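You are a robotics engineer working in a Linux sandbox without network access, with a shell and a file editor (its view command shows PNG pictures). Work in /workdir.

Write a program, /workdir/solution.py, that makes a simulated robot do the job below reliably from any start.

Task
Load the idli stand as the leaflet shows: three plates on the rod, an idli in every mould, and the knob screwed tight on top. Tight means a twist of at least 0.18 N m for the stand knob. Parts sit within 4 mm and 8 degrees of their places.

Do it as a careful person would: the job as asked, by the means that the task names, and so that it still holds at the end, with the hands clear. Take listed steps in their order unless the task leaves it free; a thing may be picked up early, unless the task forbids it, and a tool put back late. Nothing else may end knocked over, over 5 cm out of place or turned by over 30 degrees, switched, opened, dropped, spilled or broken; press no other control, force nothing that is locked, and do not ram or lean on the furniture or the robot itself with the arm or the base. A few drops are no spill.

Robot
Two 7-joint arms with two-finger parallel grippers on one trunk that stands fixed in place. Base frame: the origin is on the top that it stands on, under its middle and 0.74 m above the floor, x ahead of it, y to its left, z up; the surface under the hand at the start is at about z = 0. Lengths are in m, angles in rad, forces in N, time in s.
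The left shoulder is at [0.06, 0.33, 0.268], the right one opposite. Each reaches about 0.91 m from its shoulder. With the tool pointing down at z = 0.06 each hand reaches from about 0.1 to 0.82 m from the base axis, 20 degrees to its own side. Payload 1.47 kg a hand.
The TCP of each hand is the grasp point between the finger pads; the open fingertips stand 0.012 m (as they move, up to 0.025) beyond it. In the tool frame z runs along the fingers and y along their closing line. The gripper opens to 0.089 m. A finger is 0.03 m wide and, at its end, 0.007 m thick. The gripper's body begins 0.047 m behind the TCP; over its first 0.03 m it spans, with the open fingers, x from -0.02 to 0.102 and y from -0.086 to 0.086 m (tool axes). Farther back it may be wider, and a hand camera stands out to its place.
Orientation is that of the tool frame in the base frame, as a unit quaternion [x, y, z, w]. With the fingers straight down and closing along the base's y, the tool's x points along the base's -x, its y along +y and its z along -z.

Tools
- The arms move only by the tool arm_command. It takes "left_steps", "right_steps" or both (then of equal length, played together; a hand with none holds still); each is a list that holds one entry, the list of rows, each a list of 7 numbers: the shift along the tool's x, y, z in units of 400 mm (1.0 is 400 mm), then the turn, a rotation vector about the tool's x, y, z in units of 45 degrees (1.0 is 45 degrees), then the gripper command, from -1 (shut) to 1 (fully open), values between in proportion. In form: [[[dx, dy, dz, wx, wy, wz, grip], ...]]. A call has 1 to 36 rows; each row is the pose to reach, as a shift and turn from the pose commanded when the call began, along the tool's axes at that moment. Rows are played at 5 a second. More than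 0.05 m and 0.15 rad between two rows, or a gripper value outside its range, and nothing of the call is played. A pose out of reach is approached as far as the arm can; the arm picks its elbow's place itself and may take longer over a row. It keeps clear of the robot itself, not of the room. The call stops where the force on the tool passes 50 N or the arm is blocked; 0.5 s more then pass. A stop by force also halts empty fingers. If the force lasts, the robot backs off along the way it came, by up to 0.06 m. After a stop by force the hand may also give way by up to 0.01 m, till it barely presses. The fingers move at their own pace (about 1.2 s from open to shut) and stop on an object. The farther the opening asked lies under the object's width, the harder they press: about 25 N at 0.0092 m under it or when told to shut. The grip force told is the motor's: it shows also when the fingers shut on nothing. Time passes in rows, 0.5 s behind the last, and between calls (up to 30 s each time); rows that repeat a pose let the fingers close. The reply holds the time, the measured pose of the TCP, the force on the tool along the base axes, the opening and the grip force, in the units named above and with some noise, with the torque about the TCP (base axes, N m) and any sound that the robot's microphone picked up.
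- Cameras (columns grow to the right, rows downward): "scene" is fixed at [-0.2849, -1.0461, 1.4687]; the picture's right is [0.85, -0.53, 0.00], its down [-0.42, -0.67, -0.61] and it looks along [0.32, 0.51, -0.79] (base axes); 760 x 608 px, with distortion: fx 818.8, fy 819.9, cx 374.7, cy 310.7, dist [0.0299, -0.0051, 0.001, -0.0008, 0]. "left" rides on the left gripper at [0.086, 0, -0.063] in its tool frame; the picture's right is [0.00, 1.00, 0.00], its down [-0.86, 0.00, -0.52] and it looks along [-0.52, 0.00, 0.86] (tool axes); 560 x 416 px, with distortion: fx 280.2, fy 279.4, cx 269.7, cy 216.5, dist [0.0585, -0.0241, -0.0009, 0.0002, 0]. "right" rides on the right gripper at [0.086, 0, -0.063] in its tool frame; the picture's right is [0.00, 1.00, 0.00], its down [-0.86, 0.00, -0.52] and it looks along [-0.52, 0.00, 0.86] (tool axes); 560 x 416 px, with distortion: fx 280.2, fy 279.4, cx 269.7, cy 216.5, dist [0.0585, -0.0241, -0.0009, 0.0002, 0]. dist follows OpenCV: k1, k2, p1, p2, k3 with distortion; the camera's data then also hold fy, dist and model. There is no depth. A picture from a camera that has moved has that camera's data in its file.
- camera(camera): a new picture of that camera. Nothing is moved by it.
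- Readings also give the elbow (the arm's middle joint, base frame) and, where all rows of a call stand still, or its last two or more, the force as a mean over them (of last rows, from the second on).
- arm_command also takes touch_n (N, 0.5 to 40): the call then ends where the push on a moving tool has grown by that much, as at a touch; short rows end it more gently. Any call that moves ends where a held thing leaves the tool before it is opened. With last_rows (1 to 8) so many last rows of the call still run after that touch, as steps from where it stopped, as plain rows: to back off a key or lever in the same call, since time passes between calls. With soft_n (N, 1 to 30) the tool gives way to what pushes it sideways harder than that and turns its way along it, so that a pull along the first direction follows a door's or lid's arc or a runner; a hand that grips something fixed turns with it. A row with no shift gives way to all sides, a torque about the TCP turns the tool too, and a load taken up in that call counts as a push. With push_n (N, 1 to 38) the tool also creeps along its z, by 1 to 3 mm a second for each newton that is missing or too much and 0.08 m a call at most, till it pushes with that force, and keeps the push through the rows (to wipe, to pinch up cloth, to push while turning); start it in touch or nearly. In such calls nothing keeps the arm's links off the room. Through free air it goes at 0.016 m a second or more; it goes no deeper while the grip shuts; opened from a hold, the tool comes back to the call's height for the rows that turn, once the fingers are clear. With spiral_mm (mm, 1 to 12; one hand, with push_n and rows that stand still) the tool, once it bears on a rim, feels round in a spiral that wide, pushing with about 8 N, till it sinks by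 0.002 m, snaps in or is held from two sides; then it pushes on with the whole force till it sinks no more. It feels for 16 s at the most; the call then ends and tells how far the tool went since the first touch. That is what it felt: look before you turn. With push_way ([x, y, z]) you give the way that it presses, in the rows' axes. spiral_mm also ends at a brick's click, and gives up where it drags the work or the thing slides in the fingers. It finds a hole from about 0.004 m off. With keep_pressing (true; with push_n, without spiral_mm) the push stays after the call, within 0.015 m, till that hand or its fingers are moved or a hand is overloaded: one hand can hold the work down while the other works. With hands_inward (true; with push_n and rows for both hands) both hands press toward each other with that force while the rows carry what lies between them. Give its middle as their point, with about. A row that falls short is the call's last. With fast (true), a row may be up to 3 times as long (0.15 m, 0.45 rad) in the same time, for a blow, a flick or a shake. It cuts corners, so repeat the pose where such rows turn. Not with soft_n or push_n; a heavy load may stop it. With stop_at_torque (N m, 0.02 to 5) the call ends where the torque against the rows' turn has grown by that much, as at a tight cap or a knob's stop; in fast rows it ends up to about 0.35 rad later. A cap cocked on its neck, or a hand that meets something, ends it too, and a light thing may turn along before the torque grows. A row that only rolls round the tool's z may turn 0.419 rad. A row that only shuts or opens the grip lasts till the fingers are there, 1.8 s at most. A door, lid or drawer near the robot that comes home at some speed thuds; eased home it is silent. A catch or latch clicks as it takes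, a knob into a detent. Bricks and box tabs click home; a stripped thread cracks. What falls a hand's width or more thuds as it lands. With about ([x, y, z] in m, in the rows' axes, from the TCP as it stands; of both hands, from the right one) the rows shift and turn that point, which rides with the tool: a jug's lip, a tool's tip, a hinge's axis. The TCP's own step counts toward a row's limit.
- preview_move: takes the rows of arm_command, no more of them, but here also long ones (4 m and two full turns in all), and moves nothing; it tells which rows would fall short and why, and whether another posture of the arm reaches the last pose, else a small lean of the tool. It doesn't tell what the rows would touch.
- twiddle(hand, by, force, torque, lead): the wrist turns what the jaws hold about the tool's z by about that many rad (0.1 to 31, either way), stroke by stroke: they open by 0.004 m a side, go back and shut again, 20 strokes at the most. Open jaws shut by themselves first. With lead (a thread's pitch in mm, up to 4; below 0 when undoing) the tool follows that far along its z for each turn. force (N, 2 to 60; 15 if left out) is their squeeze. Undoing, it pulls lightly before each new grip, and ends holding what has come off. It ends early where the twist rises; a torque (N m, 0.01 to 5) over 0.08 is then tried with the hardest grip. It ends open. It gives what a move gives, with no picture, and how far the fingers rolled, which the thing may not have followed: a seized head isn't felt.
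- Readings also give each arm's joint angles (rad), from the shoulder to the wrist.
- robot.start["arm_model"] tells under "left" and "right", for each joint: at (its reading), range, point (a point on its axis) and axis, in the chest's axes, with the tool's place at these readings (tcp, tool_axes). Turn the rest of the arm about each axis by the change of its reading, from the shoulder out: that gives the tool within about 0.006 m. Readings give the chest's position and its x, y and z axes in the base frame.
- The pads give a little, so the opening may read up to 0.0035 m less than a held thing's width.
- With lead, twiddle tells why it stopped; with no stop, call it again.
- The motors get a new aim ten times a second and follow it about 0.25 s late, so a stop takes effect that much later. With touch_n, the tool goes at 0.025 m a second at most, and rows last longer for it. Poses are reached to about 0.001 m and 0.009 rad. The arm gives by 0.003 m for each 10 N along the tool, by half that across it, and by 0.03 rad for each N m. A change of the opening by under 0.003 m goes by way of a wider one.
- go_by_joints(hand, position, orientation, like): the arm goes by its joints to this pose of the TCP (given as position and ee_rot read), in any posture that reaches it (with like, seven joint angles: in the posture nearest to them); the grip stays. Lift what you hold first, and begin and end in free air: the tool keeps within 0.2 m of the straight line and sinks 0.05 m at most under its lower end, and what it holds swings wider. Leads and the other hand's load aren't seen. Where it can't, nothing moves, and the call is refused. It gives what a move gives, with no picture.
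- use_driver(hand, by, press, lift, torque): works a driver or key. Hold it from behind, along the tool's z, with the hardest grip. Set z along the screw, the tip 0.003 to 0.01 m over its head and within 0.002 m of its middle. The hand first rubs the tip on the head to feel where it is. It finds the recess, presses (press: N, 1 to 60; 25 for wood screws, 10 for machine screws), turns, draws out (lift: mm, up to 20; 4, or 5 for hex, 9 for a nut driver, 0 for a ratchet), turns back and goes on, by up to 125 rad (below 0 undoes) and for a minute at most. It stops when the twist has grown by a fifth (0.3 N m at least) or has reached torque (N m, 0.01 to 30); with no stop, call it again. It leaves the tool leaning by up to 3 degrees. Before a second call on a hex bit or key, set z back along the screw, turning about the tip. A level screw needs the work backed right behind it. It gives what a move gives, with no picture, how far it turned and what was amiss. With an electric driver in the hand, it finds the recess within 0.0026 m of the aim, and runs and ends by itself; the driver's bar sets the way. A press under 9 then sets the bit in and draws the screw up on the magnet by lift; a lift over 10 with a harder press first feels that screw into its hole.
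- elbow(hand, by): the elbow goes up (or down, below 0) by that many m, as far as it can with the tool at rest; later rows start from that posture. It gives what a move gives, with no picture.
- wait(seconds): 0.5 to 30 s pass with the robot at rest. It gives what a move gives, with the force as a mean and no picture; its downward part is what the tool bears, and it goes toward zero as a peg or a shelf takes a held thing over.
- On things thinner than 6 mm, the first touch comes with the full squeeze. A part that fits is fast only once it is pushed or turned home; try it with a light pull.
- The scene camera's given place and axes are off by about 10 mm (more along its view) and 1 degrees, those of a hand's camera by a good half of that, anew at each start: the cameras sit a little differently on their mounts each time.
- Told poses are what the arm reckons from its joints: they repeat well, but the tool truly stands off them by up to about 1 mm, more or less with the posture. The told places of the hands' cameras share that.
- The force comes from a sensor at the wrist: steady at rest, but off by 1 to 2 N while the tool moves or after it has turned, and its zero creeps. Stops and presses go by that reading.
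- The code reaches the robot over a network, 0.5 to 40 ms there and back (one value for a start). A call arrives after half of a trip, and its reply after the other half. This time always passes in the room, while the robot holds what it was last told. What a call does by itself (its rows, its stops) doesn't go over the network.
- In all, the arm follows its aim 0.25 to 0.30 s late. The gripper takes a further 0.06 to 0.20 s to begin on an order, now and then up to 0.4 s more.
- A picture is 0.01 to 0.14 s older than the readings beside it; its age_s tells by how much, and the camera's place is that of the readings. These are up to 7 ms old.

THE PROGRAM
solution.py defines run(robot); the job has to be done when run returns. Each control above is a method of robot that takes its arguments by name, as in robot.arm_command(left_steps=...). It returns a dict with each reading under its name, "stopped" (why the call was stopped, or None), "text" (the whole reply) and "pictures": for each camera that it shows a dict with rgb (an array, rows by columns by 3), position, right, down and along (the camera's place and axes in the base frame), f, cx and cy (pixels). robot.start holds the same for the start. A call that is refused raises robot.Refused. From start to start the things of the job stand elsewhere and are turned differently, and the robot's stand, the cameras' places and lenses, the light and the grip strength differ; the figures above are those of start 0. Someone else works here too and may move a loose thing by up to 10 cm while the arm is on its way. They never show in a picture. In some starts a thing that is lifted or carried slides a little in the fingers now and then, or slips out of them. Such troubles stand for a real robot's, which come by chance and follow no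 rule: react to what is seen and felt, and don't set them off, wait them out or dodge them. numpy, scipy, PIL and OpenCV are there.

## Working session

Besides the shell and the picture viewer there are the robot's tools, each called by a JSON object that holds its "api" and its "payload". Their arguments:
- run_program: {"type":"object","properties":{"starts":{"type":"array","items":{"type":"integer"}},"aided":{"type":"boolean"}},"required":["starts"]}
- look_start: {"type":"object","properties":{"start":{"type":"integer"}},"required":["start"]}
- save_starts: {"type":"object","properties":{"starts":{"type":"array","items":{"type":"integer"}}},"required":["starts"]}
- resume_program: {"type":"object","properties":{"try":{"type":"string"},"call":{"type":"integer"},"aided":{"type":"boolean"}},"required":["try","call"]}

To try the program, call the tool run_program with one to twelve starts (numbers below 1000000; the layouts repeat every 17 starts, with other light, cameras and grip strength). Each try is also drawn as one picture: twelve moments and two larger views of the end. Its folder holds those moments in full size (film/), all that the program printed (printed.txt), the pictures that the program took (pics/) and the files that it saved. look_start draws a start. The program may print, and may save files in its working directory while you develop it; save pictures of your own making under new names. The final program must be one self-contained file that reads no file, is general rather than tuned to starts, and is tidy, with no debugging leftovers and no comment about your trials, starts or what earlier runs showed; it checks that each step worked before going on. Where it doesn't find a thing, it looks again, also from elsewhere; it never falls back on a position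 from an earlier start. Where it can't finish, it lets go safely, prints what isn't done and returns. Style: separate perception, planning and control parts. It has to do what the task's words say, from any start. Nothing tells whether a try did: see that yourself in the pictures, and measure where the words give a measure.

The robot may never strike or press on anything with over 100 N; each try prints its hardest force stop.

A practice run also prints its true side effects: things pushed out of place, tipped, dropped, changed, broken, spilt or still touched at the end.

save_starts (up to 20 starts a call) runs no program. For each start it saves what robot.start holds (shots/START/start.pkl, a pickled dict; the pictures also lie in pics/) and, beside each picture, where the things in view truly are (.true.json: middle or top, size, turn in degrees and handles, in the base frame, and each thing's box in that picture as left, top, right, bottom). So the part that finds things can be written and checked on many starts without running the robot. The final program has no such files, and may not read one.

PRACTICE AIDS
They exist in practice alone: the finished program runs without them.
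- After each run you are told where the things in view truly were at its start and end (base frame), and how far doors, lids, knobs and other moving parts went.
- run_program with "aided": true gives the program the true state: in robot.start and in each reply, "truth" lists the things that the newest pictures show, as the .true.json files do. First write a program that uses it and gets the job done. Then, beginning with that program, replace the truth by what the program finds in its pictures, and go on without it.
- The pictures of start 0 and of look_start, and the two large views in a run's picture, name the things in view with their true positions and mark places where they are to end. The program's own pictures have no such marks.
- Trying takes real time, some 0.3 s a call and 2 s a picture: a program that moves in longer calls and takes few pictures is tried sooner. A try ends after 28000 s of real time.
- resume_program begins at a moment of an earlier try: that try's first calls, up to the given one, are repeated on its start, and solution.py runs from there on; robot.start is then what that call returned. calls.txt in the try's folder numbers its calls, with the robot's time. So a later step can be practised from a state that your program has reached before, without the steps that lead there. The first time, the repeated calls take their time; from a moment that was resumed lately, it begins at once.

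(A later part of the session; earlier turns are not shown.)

```bash
cd /workdir && sed -n 1,400p src/10_perception.py
```

```text
# =============================================================================================
# Perception
# =============================================================================================

@dataclass
class Camera:
    """What has been learnt about one hand's camera."""
    mount: np.ndarray = field(default_factory=lambda: np.zeros(6))  # shift and turn, own axes
    table_hue: np.ndarray = None
    table_votes: float = 0.0
    calibrated: bool = False


class View:
    """One picture of a hand camera: where it was taken and what each pixel shows."""

    def __init__(self, picture, tool, opening, camera):
        self.tool, self.calibrated = tool, camera.calibrated
        self.height_doubt = 0.0 if camera.calibrated else 0.016
        self.focal = np.array([picture['f'], picture.get('fy', picture['f'])])
        self.middle = np.array([picture['cx'], picture['cy']])
        self.distortion = np.array(picture.get('dist', np.zeros(5)), float)
        axes = np.array([picture['right'], picture['down'], picture['along']]).T
        self.nominal = frame(carry(tool, [CAMERA_PLACE])[0], Rotation.from_matrix(axes).as_rotvec())
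        self.set_mount(camera.mount)
        self.rgb = np.asarray(picture['rgb'], np.float32)
        self.smooth = cv2.GaussianBlur(self.rgb, (0, 0), 0.8)
        self.seen = self._beside_fingers(opening, 4 if camera.calibrated else 18)
        self._sort_colours(camera)

    def set_mount(self, mount):
        self.pose = self.nominal @ frame(mount[:3], mount[3:])

    def project(self, points):
        local = (np.asarray(points) - place(self.pose)) @ self.pose[:3, :3]
        depth = np.maximum(local[..., 2], 1e-4)
        x, y = (np.clip(local[..., k] / depth, -1.3, 1.3) for k in range(2))
        k1, k2, p1, p2, k3 = self.distortion
        r = x * x + y * y
        gain = 1 + r * (k1 + r * (k2 + r * k3))
        bent = [x * gain + 2 * p1 * x * y + p2 * (r + 2 * x * x),
                y * gain + 2 * p2 * x * y + p1 * (r + 2 * y * y)]
        return np.stack(bent, axis=-1) * self.focal + self.middle

    @staticmethod
    def sample(image, pixels):
        """The image's values at an array of pixels; 0 outside the picture."""
        grid = np.float32(pixels).reshape(-1, pixels.shape[-2], 2)
        values = cv2.remap(image, grid, None, cv2.INTER_LINEAR)
        return values.reshape(pixels.shape[:-1] + image.shape[2:])

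    def share(self, image, points):
        """The image's mean over those of the points that are in view, and what part these are."""
        pixels = self.project(points)
        seen = self.sample(self.seen, pixels)
        return (self.sample(image, pixels) * seen).sum(-1) / (seen.sum(-1) + 1e-6), seen.mean(-1)

    def doubt(self, pose):
        """How far off a place that was found in this view may be."""
        return np.linalg.norm(place(pose) - place(self.pose)) * (0.005 if self.calibrated else 0.04)

    def hide(self, points, margin=5):
        """Leaves out the part of the picture that a convex thing covers."""
        self._blank(self.seen, points, margin)

    def _blank(self, image, points, margin):
        hull = cv2.convexHull(np.int32(np.round(self.project(points))))
        cv2.fillConvexPoly(image, hull, 0.0)
        cv2.polylines(image, [hull], True, 0.0, 2 * margin)

    def _beside_fingers(self, opening, margin):
        seen = np.ones(self.rgb.shape[:2], np.float32)
        pad = [(0.015, 0.0, 0.0), (0.015, 0.007, 0.0), (0.015, 0.0, 0.07), (0.015, 0.007, 0.07)]
        back = [(0.009, 0.0, 0.006), (0.009, 0.013, 0.006), (0.009, 0.017, 0.05), (0.009, 0, 0.05)]
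        knuckle = [(0.015, 0.005, 0.04), (0.015, 0.02, 0.04), (0.015, 0.045, 0.07),
                   (0.015, 0.045, 0.085), (0.015, 0.0, 0.085)]
        for side in (-1, 1):
            for part in (pad, back, knuckle):
                corners = [(end * x, side * (opening / 2 + y), fingertip(opening) - z)
                           for x, y, z in part for end in (-1, 1)]
                self._blank(seen, carry(self.tool, corners), margin)
        return seen

    def _sort_colours(self, camera):
        """Tells the green table and leaf from the steel, the idlis and the black knob."""
        red, green, blue = np.moveaxis(np.log(cv2.GaussianBlur(self.rgb, (0, 0), 0.9) + 8), 2, 0)
        hue = np.stack([green - red, green - blue], axis=-1)
        pixels = self.project(table_grid((0.25, 0.0), 0.3, 0.0, 0.005))
        columns, rows = np.int32(pixels[self.sample(self.seen, pixels) > 0.999]).T
        votes, *edges = np.histogram2d(*hue[rows, columns].T, bins=100, range=[(-0.3, 0.7)] * 2)
        votes = ndimage.gaussian_filter(votes, 1.5)
        if camera.table_hue is None or votes.max() > camera.table_votes:
            best = np.unravel_index(votes.argmax(), votes.shape)
            camera.table_hue = np.array([e[k] + 0.005 for e, k in zip(edges, best)])
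            camera.table_votes = votes.max()
        greener, yellower = np.moveaxis(hue - camera.table_hue, 2, 0)
        table = (np.abs(greener) < 0.14) & (np.abs(yellower) < 0.14)
        leaf = (greener > -0.05) & (yellower > 0.3)
        plain = (greener <= -0.14) & (greener > -0.55) & (np.abs(yellower + 0.05) < 0.3)
        lighter = green - np.median(green[table] if table.any() else green)
        self.leaf = np.float32(leaf)
        self.bare = np.float32((greener > -0.14) & (yellower > -0.14))
        self.pale = np.float32(plain & (lighter > -0.35))
        self.plain = np.float32(plain)

    def specks(self, size):
        """The middles of the small dark spots that are about `size` pixels wide."""
        blur = max(1.0, 0.35 * size)
        grey = np.log(self.rgb.mean(axis=2) + 10)
        xx, xy, yy = (ndimage.gaussian_filter(grey, blur, order=order) * blur ** 2
                      for order in ((0, 2), (1, 1), (2, 0)))
        roundness = ((xx + yy) / 2 - np.hypot((xx - yy) / 2, xy)) * self.seen
        peaks = (roundness == ndimage.maximum_filter(roundness, 5)) & (roundness > 0.01)
        rows, columns = np.nonzero(peaks[1:-1, 1:-1])
        rows, columns, depth = rows + 1, columns + 1, xx + yy
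        across = vertex(*(depth[rows, columns + k] for k in (-1, 0, 1)))
        down = vertex(*(depth[rows + k, columns] for k in (-1, 0, 1)))
        return np.stack([columns + across, rows + down], axis=-1)


def vertex(before, at, after):
    """Where the parabola through three evenly spaced values peaks."""
    return np.clip((after - before) / np.maximum(2 * (2 * at - before - after), 1e-9), -1, 1)


def edge_circle(radius, z, eye, count=96, outward=1):
    """A round edge as seen from `eye`: its points, and normals square to the lines of sight."""
    points = circle(radius, z, count)
    normals = unit(np.cross(points - eye, circle(1, 0, count, np.pi / 2)))
    return points, normals * outward * np.sign(eye[2] - z)


def silhouette(profile, eye, count=64):
    """The same for the outline of a convex turned body with this (radius, z) profile."""
    ahead = unit(UP * profile[:, 1].mean() - eye)
    side = unit(np.cross(ahead, np.eye(3)[np.abs(ahead).argmin()]))
    around = circle(1, 0, count)[:, :2] @ np.array([side, np.cross(ahead, side)])
    normals = around
    for _ in range(3):
        level = normals * [1, 1, 0]
        facing = np.stack([np.linalg.norm(level, axis=1), normals[:, 2]], axis=1)
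        radius, z = profile[(facing @ profile.T).argmax(axis=1)].T
        points = unit(level) * radius[:, None] + UP * z[:, None]
        sight = points - eye
        normals = unit(around - ahead * ((sight * around).sum(1) / (sight @ ahead))[:, None])
    return points, normals


def plate_outline(eye):
    return edge_circle(PLATE_RADIUS, PLATE_RIM_Z, eye)


def foot_outline(eye):
    edges = edge_circle(RING_OUTER, RING_Z, eye, 64), edge_circle(RING_INNER, RING_Z, eye, 48, -1)
    return tuple(np.concatenate(part) for part in zip(*edges))


def idli_outline(eye):
    return silhouette(IDLI_PROFILE, eye)


def knob_outline(eye):
    return silhouette(KNOB_PROFILE, eye)


def finger_outline(eye):
    """Three straight edges of each of the fully open fingers, in the tool's axes."""
    points, normals = [], []
    for side, edge in product((-1, 1), FINGER_EDGES):
        ends = (edge + [0, FULL_OPENING / 2, fingertip(FULL_OPENING)]) * [1, side, 1]
        points.append(np.linspace(*ends, 8))
        normals.append(side * unit(np.cross(points[-1] - eye, ends[1] - ends[0])))
    return np.concatenate(points), np.concatenate(normals)


def paler(step):
    return 2 * step[..., 0] - step[..., 1]


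def darker(step):
    """Black things are darker than what is round them or, where they shine, less green."""
    return np.maximum(-2 * step[..., 1], 2 * (step[..., 0] + step[..., 2]) - 4 * step[..., 1])


def creamier(step):
    return 4 * (step[..., 1] - step[..., 2])


def different(step):
    return np.hypot(paler(step), 2 * np.maximum(step[..., 0] - step[..., 2], 0))


@dataclass(frozen=True)
class Kind:
    """How one kind of part looks."""
    name: str
    outline: object  # eye -> edge points and their normals, in the part's axes
    contrast: object  # the step in colour from outside to inside -> the strength of that edge
    rest_z: float = 0.0  # the height of its origin when it stands on the table
    widest_z: float = 0.0  # the height of its widest place over its origin
    body: tuple = ()  # between these radii it covers the table, seen from above
    surround: tuple = ()  # between these the table shows


PLATE = Kind('plate', plate_outline, paler, 0.0, PLATE_RIM_Z, (0.02, 0.078), (0.089, 0.099))
FOOT = Kind('foot', foot_outline, paler, 0.0, RING_Z, (0.059, 0.065), (0.035, 0.052))
IDLI = Kind('idli', idli_outline, paler, IDLI_HALF_HEIGHT, 0.0, (0.0, 0.024), (0.033, 0.041))
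IDLI_ON_STEEL = replace(IDLI, contrast=creamier)
HELD_IDLI = replace(IDLI, contrast=different)
KNOB = Kind('knob', knob_outline, darker, 0.0, 0.02, (0.0, 0.014), (0.024, 0.032))
FINGERS = Kind('fingers', finger_outline, darker)


@dataclass
class Fit:
    """A pose, the part of the outline that was in view, and the part of that which matched."""
    pose: np.ndarray
    in_view: float
    match: float
    vents: tuple = ((), ())  # a plate's vent holes: which ones were found, and their pixels

    def good(self, in_view=0.45, match=0.55):
        return self.in_view >= in_view and self.match >= match * (0.6 if len(self.vents[0]) else 1)


def slack(level, height=0.0, lean=0.0, spin=0.0):
    """How far a fit may stray from the first guess, along and about the base axes."""
    return np.array([level, level, height, lean, lean, spin])


def trace_edges(view, kind, pose, reach):
    """The edge strength across each point of the expected outline, `reach` pixels either way."""
    points, normals = kind.outline(place(relative(pose, view.pose)))
    pixels = view.project(carry(pose, points))
    across = unit((normals @ pose[:3, :3].T @ view.pose[:3, :3])[:, :2])
    steps = np.arange(-reach - 0.5, reach + 0.6, 0.5)
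    lines = pixels[:, None] + steps[:, None] * across[:, None]
    colours = view.sample(view.smooth, lines)
    seen = (view.sample(view.seen, lines) > 0.999) | (kind is FINGERS)
    strength = kind.contrast(colours[:, :-2] - colours[:, 2:]) * (seen[:, :-2] & seen[:, 2:])
    return points, pixels, across, steps[1:-1], strength, seen[:, len(steps) // 2]


def slide_outline(view, kind, pose, search, depth):
    """The pose shifted to where most edges lie on its outline.

    It is shifted level by up to `search`, and along the line of sight by up to `depth`.
    """
    sight = place(view.pose) - place(pose)
    scale = view.focal[0] / np.linalg.norm(sight)
    reach = int((1.6 * search + 0.5 * depth) * scale) + 2
    points, pixels, across, steps, strength, _ = trace_edges(view, kind, pose, reach)
    strength = ndimage.maximum_filter1d(np.sqrt(np.clip(strength, 0, 30)), 3, axis=1)
    gain = [((view.project(carry(pose, points) + 1e-3 * way) - pixels) * across).sum(1) * 1e3
            for way in np.eye(3)]
    ticks = np.linspace(-search, search, 2 * min(int(search * scale) + 1, 30) + 1)
    shifts = np.stack(np.meshgrid(ticks, ticks, 0), axis=-1).reshape(-1, 3)
    shifts = shifts[np.linalg.norm(shifts, axis=1) <= search]
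    nearer = 0.003 * np.arange(-int(depth / 0.003), int(depth / 0.003) + 1)
    shifts = (shifts + np.multiply.outer(nearer, unit(sight))[:, None]).reshape(-1, 3)
    index = np.clip(np.round((shifts @ gain - steps[0]) * 2), 0, len(steps) - 1).astype(int)
    return shifted(pose, shifts[strength[np.arange(len(points)), index].sum(axis=1).argmax()])


def find_edges(view, kind, pose, reach):
    """Finds the edges near an expected outline.

    Gives which of its points are in view, and a function that tells by how many pixels the
    outline at some pose misses each of these edges.
    """
    points, pixels, across, steps, strength, seen = trace_edges(view, kind, pose, reach)
    rows, peak = np.arange(len(points)), strength[:, 1:-1].argmax(axis=1) + 1
    before, at, after = (strength[rows, peak + k] for k in (-1, 0, 1))
    found = seen & (at > 3) & (at >= before) & (at >= after)
    edges = pixels + across * (steps[peak] + 0.5 * vertex(before, at, after))[:, None]
    return seen, lambda trial: ((view.project(carry(trial, points)) - edges) * across).sum(1)[found]


def fit_outline(view, kind, guess, freedom, search=0.008, vents=((), ())):
    """Fits a part's pose to the edges near its expected outline, and to its vent holes."""
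    pose = slide_outline(view, kind, guess, search, 1.5 * freedom[2]) if search else guess
    free = np.flatnonzero(freedom)
    state = np.r_[place(pose) - place(guess), 0, 0, 0][free] / freedom[free]
    holes, spots = VENTS[list(vents[0])], np.reshape(vents[1], (-1, 2))

    def posed(values):
        change = np.zeros(6)
        change[free] = values * freedom[free]
        return shifted(turned(guess, change[3:]), change[:3])

    for reach in (4, 3, 2):
        seen, off_edge = find_edges(view, kind, pose, reach)

        def misses(values):
            trial = posed(values)
            return np.r_[off_edge(trial), 2 * (view.project(carry(trial, holes)) - spots).ravel()]

        for _ in range(4):
            miss = misses(state)
            slope = np.array([misses(state + 1e-3 * way) - miss for way in np.eye(len(free))]) * 1e3
            weighted = slope / (1 + (miss / (0.3 * reach)) ** 2)
            state = state - np.linalg.solve(weighted @ slope.T + np.eye(len(free)),
                                            weighted @ miss + state)
        pose = posed(state)
    on_edge = np.abs(off_edge(pose)) < 1.0
    return Fit(pose, seen.mean(), on_edge.sum() / max(seen.sum(), 1), vents)


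def match_vents(view, pose):
    """Turns a plate about its axis to fit the vent holes; gives that pose and the holes found."""
    scale = view.focal[0] / np.linalg.norm(place(pose) - place(view.pose))
    specks = view.specks(0.0018 * scale)
    rim = np.float32(view.project(carry(pose, circle(0.066, MOULD_FLOOR_Z, 24))))
    specks = specks[[cv2.pointPolygonTest(rim, tuple(map(float, s)), False) > 0 for s in specks]]
    if len(specks) < 4:
        return pose, ((), ())
    spins = np.radians(np.arange(-60, 60, 1.0))
    poses = np.array([pose @ frame(turn=UP * spin) for spin in spins])
    offsets = specks - view.project(carry(poses, VENTS))[:, :, None]
    nearest = np.linalg.norm(offsets, axis=-1).min(axis=2)
    best = np.exp(-(nearest / (0.002 * scale)) ** 2).sum(axis=1).argmax()
    which, pixels = [], []
    for mould, offset in enumerate(offsets[best].reshape(3, 6, -1, 2)):
        shifts = offset[np.linalg.norm(offset, axis=-1) < 0.004 * scale]
        if len(shifts):
            apart = np.linalg.norm(offset - shifts[:, None, None], axis=-1)
            hits = apart.min(axis=2) < max(0.0006 * scale, 1.0)
            shift = hits.sum(axis=1).argmax()
            if hits[shift].sum() >= 4:
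                which += list(6 * mould + np.flatnonzero(hits[shift]))
                pixels += list(specks[apart[shift].argmin(axis=1)[hits[shift]]])
    return (poses[best], (which, pixels)) if len(which) >= 5 else (pose, ((), ()))


def fit_plate(view, guess, freedom, search=0.008):
    """A plate's pose from its rim and, where they show, its vent holes, which give its turn."""
    rim = fit_outline(view, PLATE, guess, freedom * [1, 1, 1, 1, 1, 0], search)
    pose, vents = match_vents(view, rim.pose)
    if not len(vents[0]):
        return rim
    return fit_outline(view, PLATE, pose, freedom + [0, 0, 0, 0, 0, 0.2], 0, vents)


def fit_foot(view, guess, search=0.008):
    """The foot's pose from its ring, and its turn from the spokes."""
    fit = fit_outline(view, FOOT, guess, slack(0.02, view.height_doubt), search)
    view.hide(carry(fit.pose, ROD_HULL), 2)
    spins = np.radians(np.arange(0, 120, 1.0))
    ways = radial(spins[:, None] + THIRD * np.arange(3))
    points = ways[:, :, None] * np.linspace(0.02, 0.052, 12)[:, None] + UP * RING_Z
    cover, _ = view.share(view.pale, points.reshape(len(spins), -1, 3) + place(fit.pose))
    if cover.max() - cover.min() < 0.4:
        return Fit(fit.pose, fit.in_view, 0.0)
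    weights = np.maximum(cover - 0.6 * cover.max(), 0)
    spoke = np.angle(weights @ np.exp(3j * spins)) / 3
    spin = wrap(spoke - yaw(guess), THIRD)
    return Fit(turned(fit.pose, UP * spin), fit.in_view, fit.match)


def table_grid(middle, reach, z, cell):
    ticks = np.arange(-reach, reach, cell)
    xs, ys = np.meshgrid(middle[0] + ticks, middle[1] + ticks, indexing='ij')
    return np.stack([xs, ys, np.full_like(xs, z)], axis=-1)


def likely_places(view, kind, z, cell=0.0025):
    """Poses at height `z` where a patch of the part's colour and size lies on the bare table."""
    eye, ahead = place(view.pose), view.pose[:3, 2]
    grid = table_grid(eye + ahead * eye[2], 1.15 * eye[2], z + kind.widest_z, cell)
    pixels = view.project(grid)
    seen = view.sample(view.seen, pixels)

    def cover(image, radii):
        ticks = np.arange(-int(radii[1] / cell) - 1, int(radii[1] / cell) + 2) * cell
        distance = np.hypot(*np.meshgrid(ticks, ticks))
        ring = np.float32((distance >= radii[0]) & (distance <= radii[1]))
        in_view, covered = (cv2.filter2D(layer, -1, ring / ring.sum(), borderType=0)
                            for layer in (seen, seen * view.sample(image, pixels)))
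        return covered / np.maximum(in_view, 0.5)

    body = cover(view.plain if kind is KNOB else view.pale, kind.body)
    surround = cover(view.bare, kind.surround)
    score = cv2.GaussianBlur(2 * body + surround, (0, 0), 1.0)
    peaks = ((score == ndimage.maximum_filter(score, int(kind.body[1] / cell) | 1))
             & (body > 0.7) & (surround > 0.3))
    order = np.argsort(-score[peaks])[:16]
    return [frame([*point[:2], z]) for point in grid[peaks][order]]


def has_dark_rim(view, pose):
    """The knob's top may shine, but it is black all round."""
    outline = KNOB.outline(place(relative(pose, view.pose)))[0]
    return view.share(view.pale, carry(pose, 0.88 * outline + 0.12 * outline.mean(axis=0)))[0] < 0.45


def solve_mount(sightings, height):
    """A camera's mount, from its own fingers and one level plate in several views.

    None if the views don't agree.
    """
```

```bash
cd /workdir && sed -n 400,694p src/10_perception.py
```

```text
    """
    if len(sightings) < 3:
        return None
    first = sightings[0][1].pose
    spread = np.array([0.005] * 3 + [0.02] * 3)

    def misses(values):
        plate = frame([*values[6:8], height], UP * values[8])
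        for view, fit in sightings:
            view.set_mount(values[:6])
            same_mould = frame(turn=UP * THIRD * np.round((yaw(fit.pose) - yaw(first)) / THIRD))
            yield view.project(carry(plate @ same_mould, VENTS[fit.vents[0]])) - fit.vents[1]

    def residuals(values):
        return np.concatenate([*(miss.ravel() for miss in misses(values)), values[:6] / spread,
                               *(2 * off_edge(view.tool) for view, off_edge in fingers)])

    values, fingers = np.r_[np.zeros(6), place(first)[:2], yaw(first)], []
    for reach in (7, 3, 2):
        values = least_squares(residuals, values, loss='soft_l1', x_scale=0.001).x
        worst = max(np.median(np.linalg.norm(miss, axis=1)) for miss in misses(values))
        fingers = [(view, find_edges(view, FINGERS, view.tool, reach)[1]) for view, _ in sightings]
    return values[:6] if worst < 2.0 else None


def regard_load(view, kind, hold):
    """A held part's pose in the tool's axes, as the view shows it; the part is then hidden."""
    guess = view.tool @ hold
    if kind is PLATE:
        pads = carry(guess, [UP * GRIPS[PLATE].height])[0]
        fits = (fit_plate(view, turned(guess, tip * view.tool[:3, 1], pads), slack(0.004, 0.004, 0.1))
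                for tip in sorted(np.linspace(-1, 1, 15), key=abs))
        pose = next((fit.pose for fit in fits if len(fit.vents[0]) and fit.match > 0.55), None)
        if pose is None:
            raise Setback('the plate does not show in the hand')
    else:
        fits = (fit_outline(view, HELD_IDLI if kind is IDLI else kind, guess, slack(0.002, 0.002),
                            search) for search in (0, 0.004, 0.01))
        pose = next((fit.pose for fit in fits if fit.good(0.3, 0.65)
                     and abs(relative(view.tool, fit.pose)[1, 3]) < 0.0015), guess)
        pose = shifted(pose, -relative(view.tool, pose)[1, 3] * view.tool[:3, 1])
    view.hide(carry(pose, kind.outline(place(relative(pose, view.pose)))[0]))
    return relative(view.tool, pose)


def find_tray(views):
    """The tray's pose, from the view that shows most of its leaf; None if none does."""
    best, pose = 0.0, None
    for view in views:
        grid = table_grid(place(view.pose), 0.55, TRAY_FLOOR_Z, 0.003)
        pixels = view.project(grid)
        leaf = view.sample(view.leaf, pixels) * view.sample(view.seen, pixels) > 0.5
        patches, count = ndimage.label(ndimage.binary_closing(ndimage.binary_opening(leaf)))
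        if count:
            cells = grid[patches == np.bincount(patches.ravel())[1:].argmax() + 1]
            middle, size, degrees = cv2.minAreaRect(np.float32(cells[:, :2] * 1000))
            worth = len(cells) * (2 if view.calibrated else 1)
            if worth > best and np.allclose(size, 2000 * TRAY_FLOOR_HALF, atol=25):
                best, pose = worth, frame(np.r_[middle, 0] / 1000, UP * np.radians(degrees))
    return pose


def find_backdrop(views, cell=0.005):
    """The x at which the table ends, and the middle of the leaflet's lower edge (or None)."""
    grid = table_grid((0.4, 0.0), 0.9, 0.0, cell)
    bare, pale = np.zeros((2, *grid.shape[:2]), np.float32)
    for view in views:
        pixels = view.project(grid)
        seen = view.sample(view.seen, pixels)
        bare = np.maximum(bare, seen * view.sample(view.bare, pixels))
        pale = np.maximum(pale, seen * view.sample(view.pale, pixels))
    bare = np.float32(ndimage.binary_opening(bare > 0.5))
    far_edge = np.percentile(grid[bare > 0][:, 0], 99.5)
    offsets = table_grid((0, 0), 0.3, 0.0, cell)
    best, leaflet = 2.1, None
    for angle in np.radians(np.arange(-30, 31, 2)):
        back, side = offsets @ radial(angle), np.abs(offsets @ radial(angle + np.pi / 2))
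        sheet = (side < LEAFLET_HALF) & (back > 0) & (back < 0.04)
        before = (side < LEAFLET_HALF) & (back < 0) & (back > -0.02)
        beside = (np.abs(side - LEAFLET_HALF - 0.03) < 0.02) & (back > 0) & (back < 0.03)
        score = sum(cv2.filter2D(layer, -1, np.float32(patch / patch.sum()), borderType=0)
                    for layer, patch in ((pale * (1 - bare), sheet), (bare, before), (bare, beside)))
        if score.max() > best:
            best, leaflet = score.max(), frame(grid.reshape(-1, 3)[score.argmax()], UP * angle)
    return far_edge, leaflet


@dataclass(eq=False)
class Thing:
    """A loose part, and the view that placed it best."""
    kind: Kind
    pose: np.ndarray
    view: View

    @property
    def doubt(self):
        return self.view.doubt(self.pose)


class Stand:
    """The foot and what it carries."""

    def __init__(self, pose, doubt):
        self.pose, self.doubt = pose, doubt
        self.turns = []  # each plate's turn from the spokes
        self.sag = np.eye(4)  # how the top plate leans on the rod
        self.filled = set()  # the top plate's moulds that hold an idli
        self.has_knob = False

    def shelf(self, level, turn):
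        return self.pose @ frame(UP * (HUB_HEIGHT + level * PLATE_HEIGHT), UP * turn)

    @property
    def top(self):
        """The pose of the top plate, or of the bare foot."""
        return self.shelf(len(self.turns) - 1, self.turns[-1]) if self.turns else self.pose

    def seat(self, mould):
        return frame(carry(self.top @ self.sag, SEATS)[mould])

    def hull(self):
        height = place(self.top)[2] + (PLATE_HEIGHT if self.turns else RING_Z)
        radius = PLATE_RADIUS if self.turns else RING_OUTER
        return carry(self.pose, np.r_[circle(RING_OUTER, 0, 16), circle(radius, height - 0.02, 16),
                                      circle(radius, min(height, 0.03), 16)])

    def measure(self, view, guess=None):
        """Takes the stand's pose from this view; False if it isn't at (or near) the guess."""
        guess = self.top if guess is None else guess
        search = 0.012 + (0 if view.calibrated and self.doubt < 0.005 else 0.015)
        if self.turns:
            fit = fit_plate(view, guess, slack(0.02, view.height_doubt + 0.0012, 0.02), search)
        else:
            fit = fit_foot(view, guess, search)
        if not fit.good(0.3, 0.6):
            return False
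        self.pose = frame(carry(fit.pose, [UP * PLATE_HEIGHT / 2])[0] * [1, 1, 0],
                          UP * (yaw(self.pose) + yaw(fit.pose) - yaw(self.top)))
        self.sag, self.doubt = relative(self.top, fit.pose), view.doubt(self.pose)
        return True

    def find(self, view):
        """As measure, but also searches the rest of the view for a stand that has been moved."""
        if self.measure(view):
            return True
        kind, top = PLATE if self.turns else FOOT, self.top
        for guess in likely_places(view, kind, place(top)[2]):
            fit = fit_outline(view, kind, guess, slack(0.03, 0.03), 0.03)
            if (fit.good(0.6, 0.7) and abs(place(fit.pose)[2] - place(top)[2]) < 0.009
                    and self.measure(view, shifted(top, (place(fit.pose) - place(top)) * [1, 1, 0]))):
                self.turn_to_idlis(view)
                return True
        return False

    def take_new_plate(self, view):
        """Notes a further plate, if one is due and shows on the rod."""
        level = len(self.turns)
        if level == len(LEAFLET_TURNS) or level and len(self.filled) < len(SEATS):
            return False
        shelf = self.shelf(level, LEAFLET_TURNS[level])
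        fit = fit_plate(view, shelf, slack(0.02, 0.01), 0.015)
        if not (fit.good() and len(fit.vents[0]) and abs(fit.pose[2, 3] - shelf[2, 3]) < 0.004):
            return False
        self.turns.append(LEAFLET_TURNS[level] + wrap(yaw(fit.pose) - yaw(shelf), THIRD))
        self.filled = set()
        return self.measure(view, fit.pose)

    def forget_top(self):
        self.turns.pop()
        self.filled = set(range(len(SEATS))) if self.turns else set()

    def idlis_in(self, view):
        """The poses of the idlis that show on the top plate, in its moulds or beside them."""
        found = []
        lying = np.r_[circle(0.04, 0, 9), circle(0.065, 0, 15)] + UP * (PLATE_FACE_Z + 0.009)
        for points, height, search in ((SEATS, 0.0005, 0.005), (lying, 0.004, 0.018)):
            for point in carry(self.top @ self.sag, points):
                if all(gap(frame(point), known) > 1.5 * IDLI_RADIUS for known in found):
                    fit = fit_outline(view, IDLI_ON_STEEL, frame(point), slack(0.02, height), search)
                    if (fit.good(0.5, 0.7) and abs(place(fit.pose)[2] - point[2]) < 0.007
                            and all(gap(fit.pose, known) > IDLI_RADIUS for known in found)):
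                        found.append(fit.pose)
        return found

    def check_moulds(self, view, tolerance):
        """Notes which moulds hold an idli; gives the idlis that lie elsewhere on the plate."""
        if not self.turns:
            return []
        empty = {vent // 6 for vent in match_vents(view, self.top @ self.sag)[1][0]}
        self.filled -= empty
        strays = []
        for pose in self.idlis_in(view):
            offset, mould = min((gap(pose, self.seat(k)), k) for k in range(len(SEATS)))
            if mould in empty and offset < IDLI_RADIUS - VENT_ORBIT:
                continue
            if offset < tolerance:
                self.filled.add(mould)
            else:
                strays.append(Thing(IDLI, pose, view))
                if offset < IDLI_RADIUS:
                    self.filled.discard(mould)
        return strays

    def knob_height(self, view):
        """How far over the top plate's sleeve a knob shows on the rod; None if none does."""
        if len(self.turns) < len(LEAFLET_TURNS):
            return None
        fits = [fit_outline(view, KNOB, frame(place(self.pose) + UP * (STACK_TOP + height)),
                            slack(0.003, 0.003), search)
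                for height, search in ((0.001, 0), (0.005, 0), (0.003, 0.004), (0.003, 0.01))]
        fit = max(fits, key=lambda fit: fit.match)
        return place(fit.pose)[2] - STACK_TOP if fit.good() and has_dark_rim(view, fit.pose) else None

    def turn_to_idlis(self, view):
        """A full plate hides its vent holes; if it has been turned, its idlis show by how much."""
        idlis = self.idlis_in(view) if len(self.filled) == len(SEATS) else []
        if len(idlis) > 1:
            x, y, _ = np.transpose([place(relative(self.top, pose)) for pose in idlis])
            spin = np.angle(np.exp(3j * np.arctan2(y, x)).sum()) / 3
            if abs(spin) > np.radians(2):
                self.pose = turned(self.pose, UP * spin)


class World:
    """All that is known of the table, kept up to date from every picture."""

    def __init__(self):
        self.things = []
        self.stand = None
        self.tray = self.leaflet = None
        self.far_edge = np.inf

    def loose(self, kind):
        return [thing for thing in self.things if thing.kind is kind]

    def map_fixtures(self, views):
        self.tray = find_tray(views)
        self.far_edge, self.leaflet = find_backdrop(views)

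    def floor_under(self, pose):
        """The height of what a thing rests on: the table, the tray or, partly, its rim."""
        if self.tray is None:
            return 0.0
        out = np.abs(place(relative(self.tray, pose))[:2]).max()
        return np.interp(out, [TRAY_FLOOR_HALF, TRAY_HALF + 0.021, TRAY_HALF + 0.027],
                         [TRAY_FLOOR_Z, 0.002, 0.0])

    def take_in(self, view):
        """Updates the stand and the loose things; tells whether the stand was seen."""
        stand_seen = self.stand.find(view) if self.stand else self._discover_stand(view)
        if self.stand:
            view = copy.copy(view)
            view.seen = view.seen.copy()
            view.hide(self.stand.hull())
        self.things = [thing for thing in self.things if not self._is_gone(thing, view)]
        for kind in (PLATE, IDLI, KNOB):
            for guess in likely_places(view, kind, kind.rest_z):
                guess = shifted(guess, UP * self.floor_under(guess))
                fit = fit_outline(view, kind, guess, slack(0.02, view.height_doubt))
                if (fit.match > 0.7 and fit.in_view * fit.match > 0.55
                        and (kind is not KNOB or has_dark_rim(view, fit.pose))):
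                    self._note(kind, frame([*place(fit.pose)[:2], place(guess)[2]]), view)
        return stand_seen

    def _discover_stand(self, view):
        for guess in likely_places(view, FOOT, 0.0):
            fit = fit_foot(view, guess)
            if fit.good(0.6, 0.7):
                self.stand = Stand(shifted(fit.pose, -UP * place(fit.pose)), view.doubt(fit.pose))
                return True
        return False

    @staticmethod
    def _is_gone(thing, view):
        core = np.concatenate([circle(part * thing.kind.body[1], thing.kind.widest_z, 12)
                               for part in (0.3, 0.7)])
        bare, in_view = view.share(view.bare, carry(thing.pose, core))
        return view.doubt(thing.pose) < thing.kind.body[1] / 2 and in_view > 0.5 and bare > 0.5

    def _note(self, kind, pose, view):
        if kind is not PLATE and any(gap(pose, plate.pose) < PLATE_RADIUS
                                     for plate in self.loose(PLATE)):
            return
        if kind is PLATE:
            pose = fit_plate(view, pose, slack(0.02), 0).pose
        found = Thing(kind, pose, view)
        for known in self.loose(kind):
            apart, doubt = gap(pose, known.pose), known.doubt + found.doubt
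            if apart < max(1.6 * kind.body[1], min(doubt, 0.05)):
                if apart < doubt + 0.003 and found.doubt > 1.5 * known.doubt:
                    return
                self.things.remove(known)
        self.things.append(found)
```

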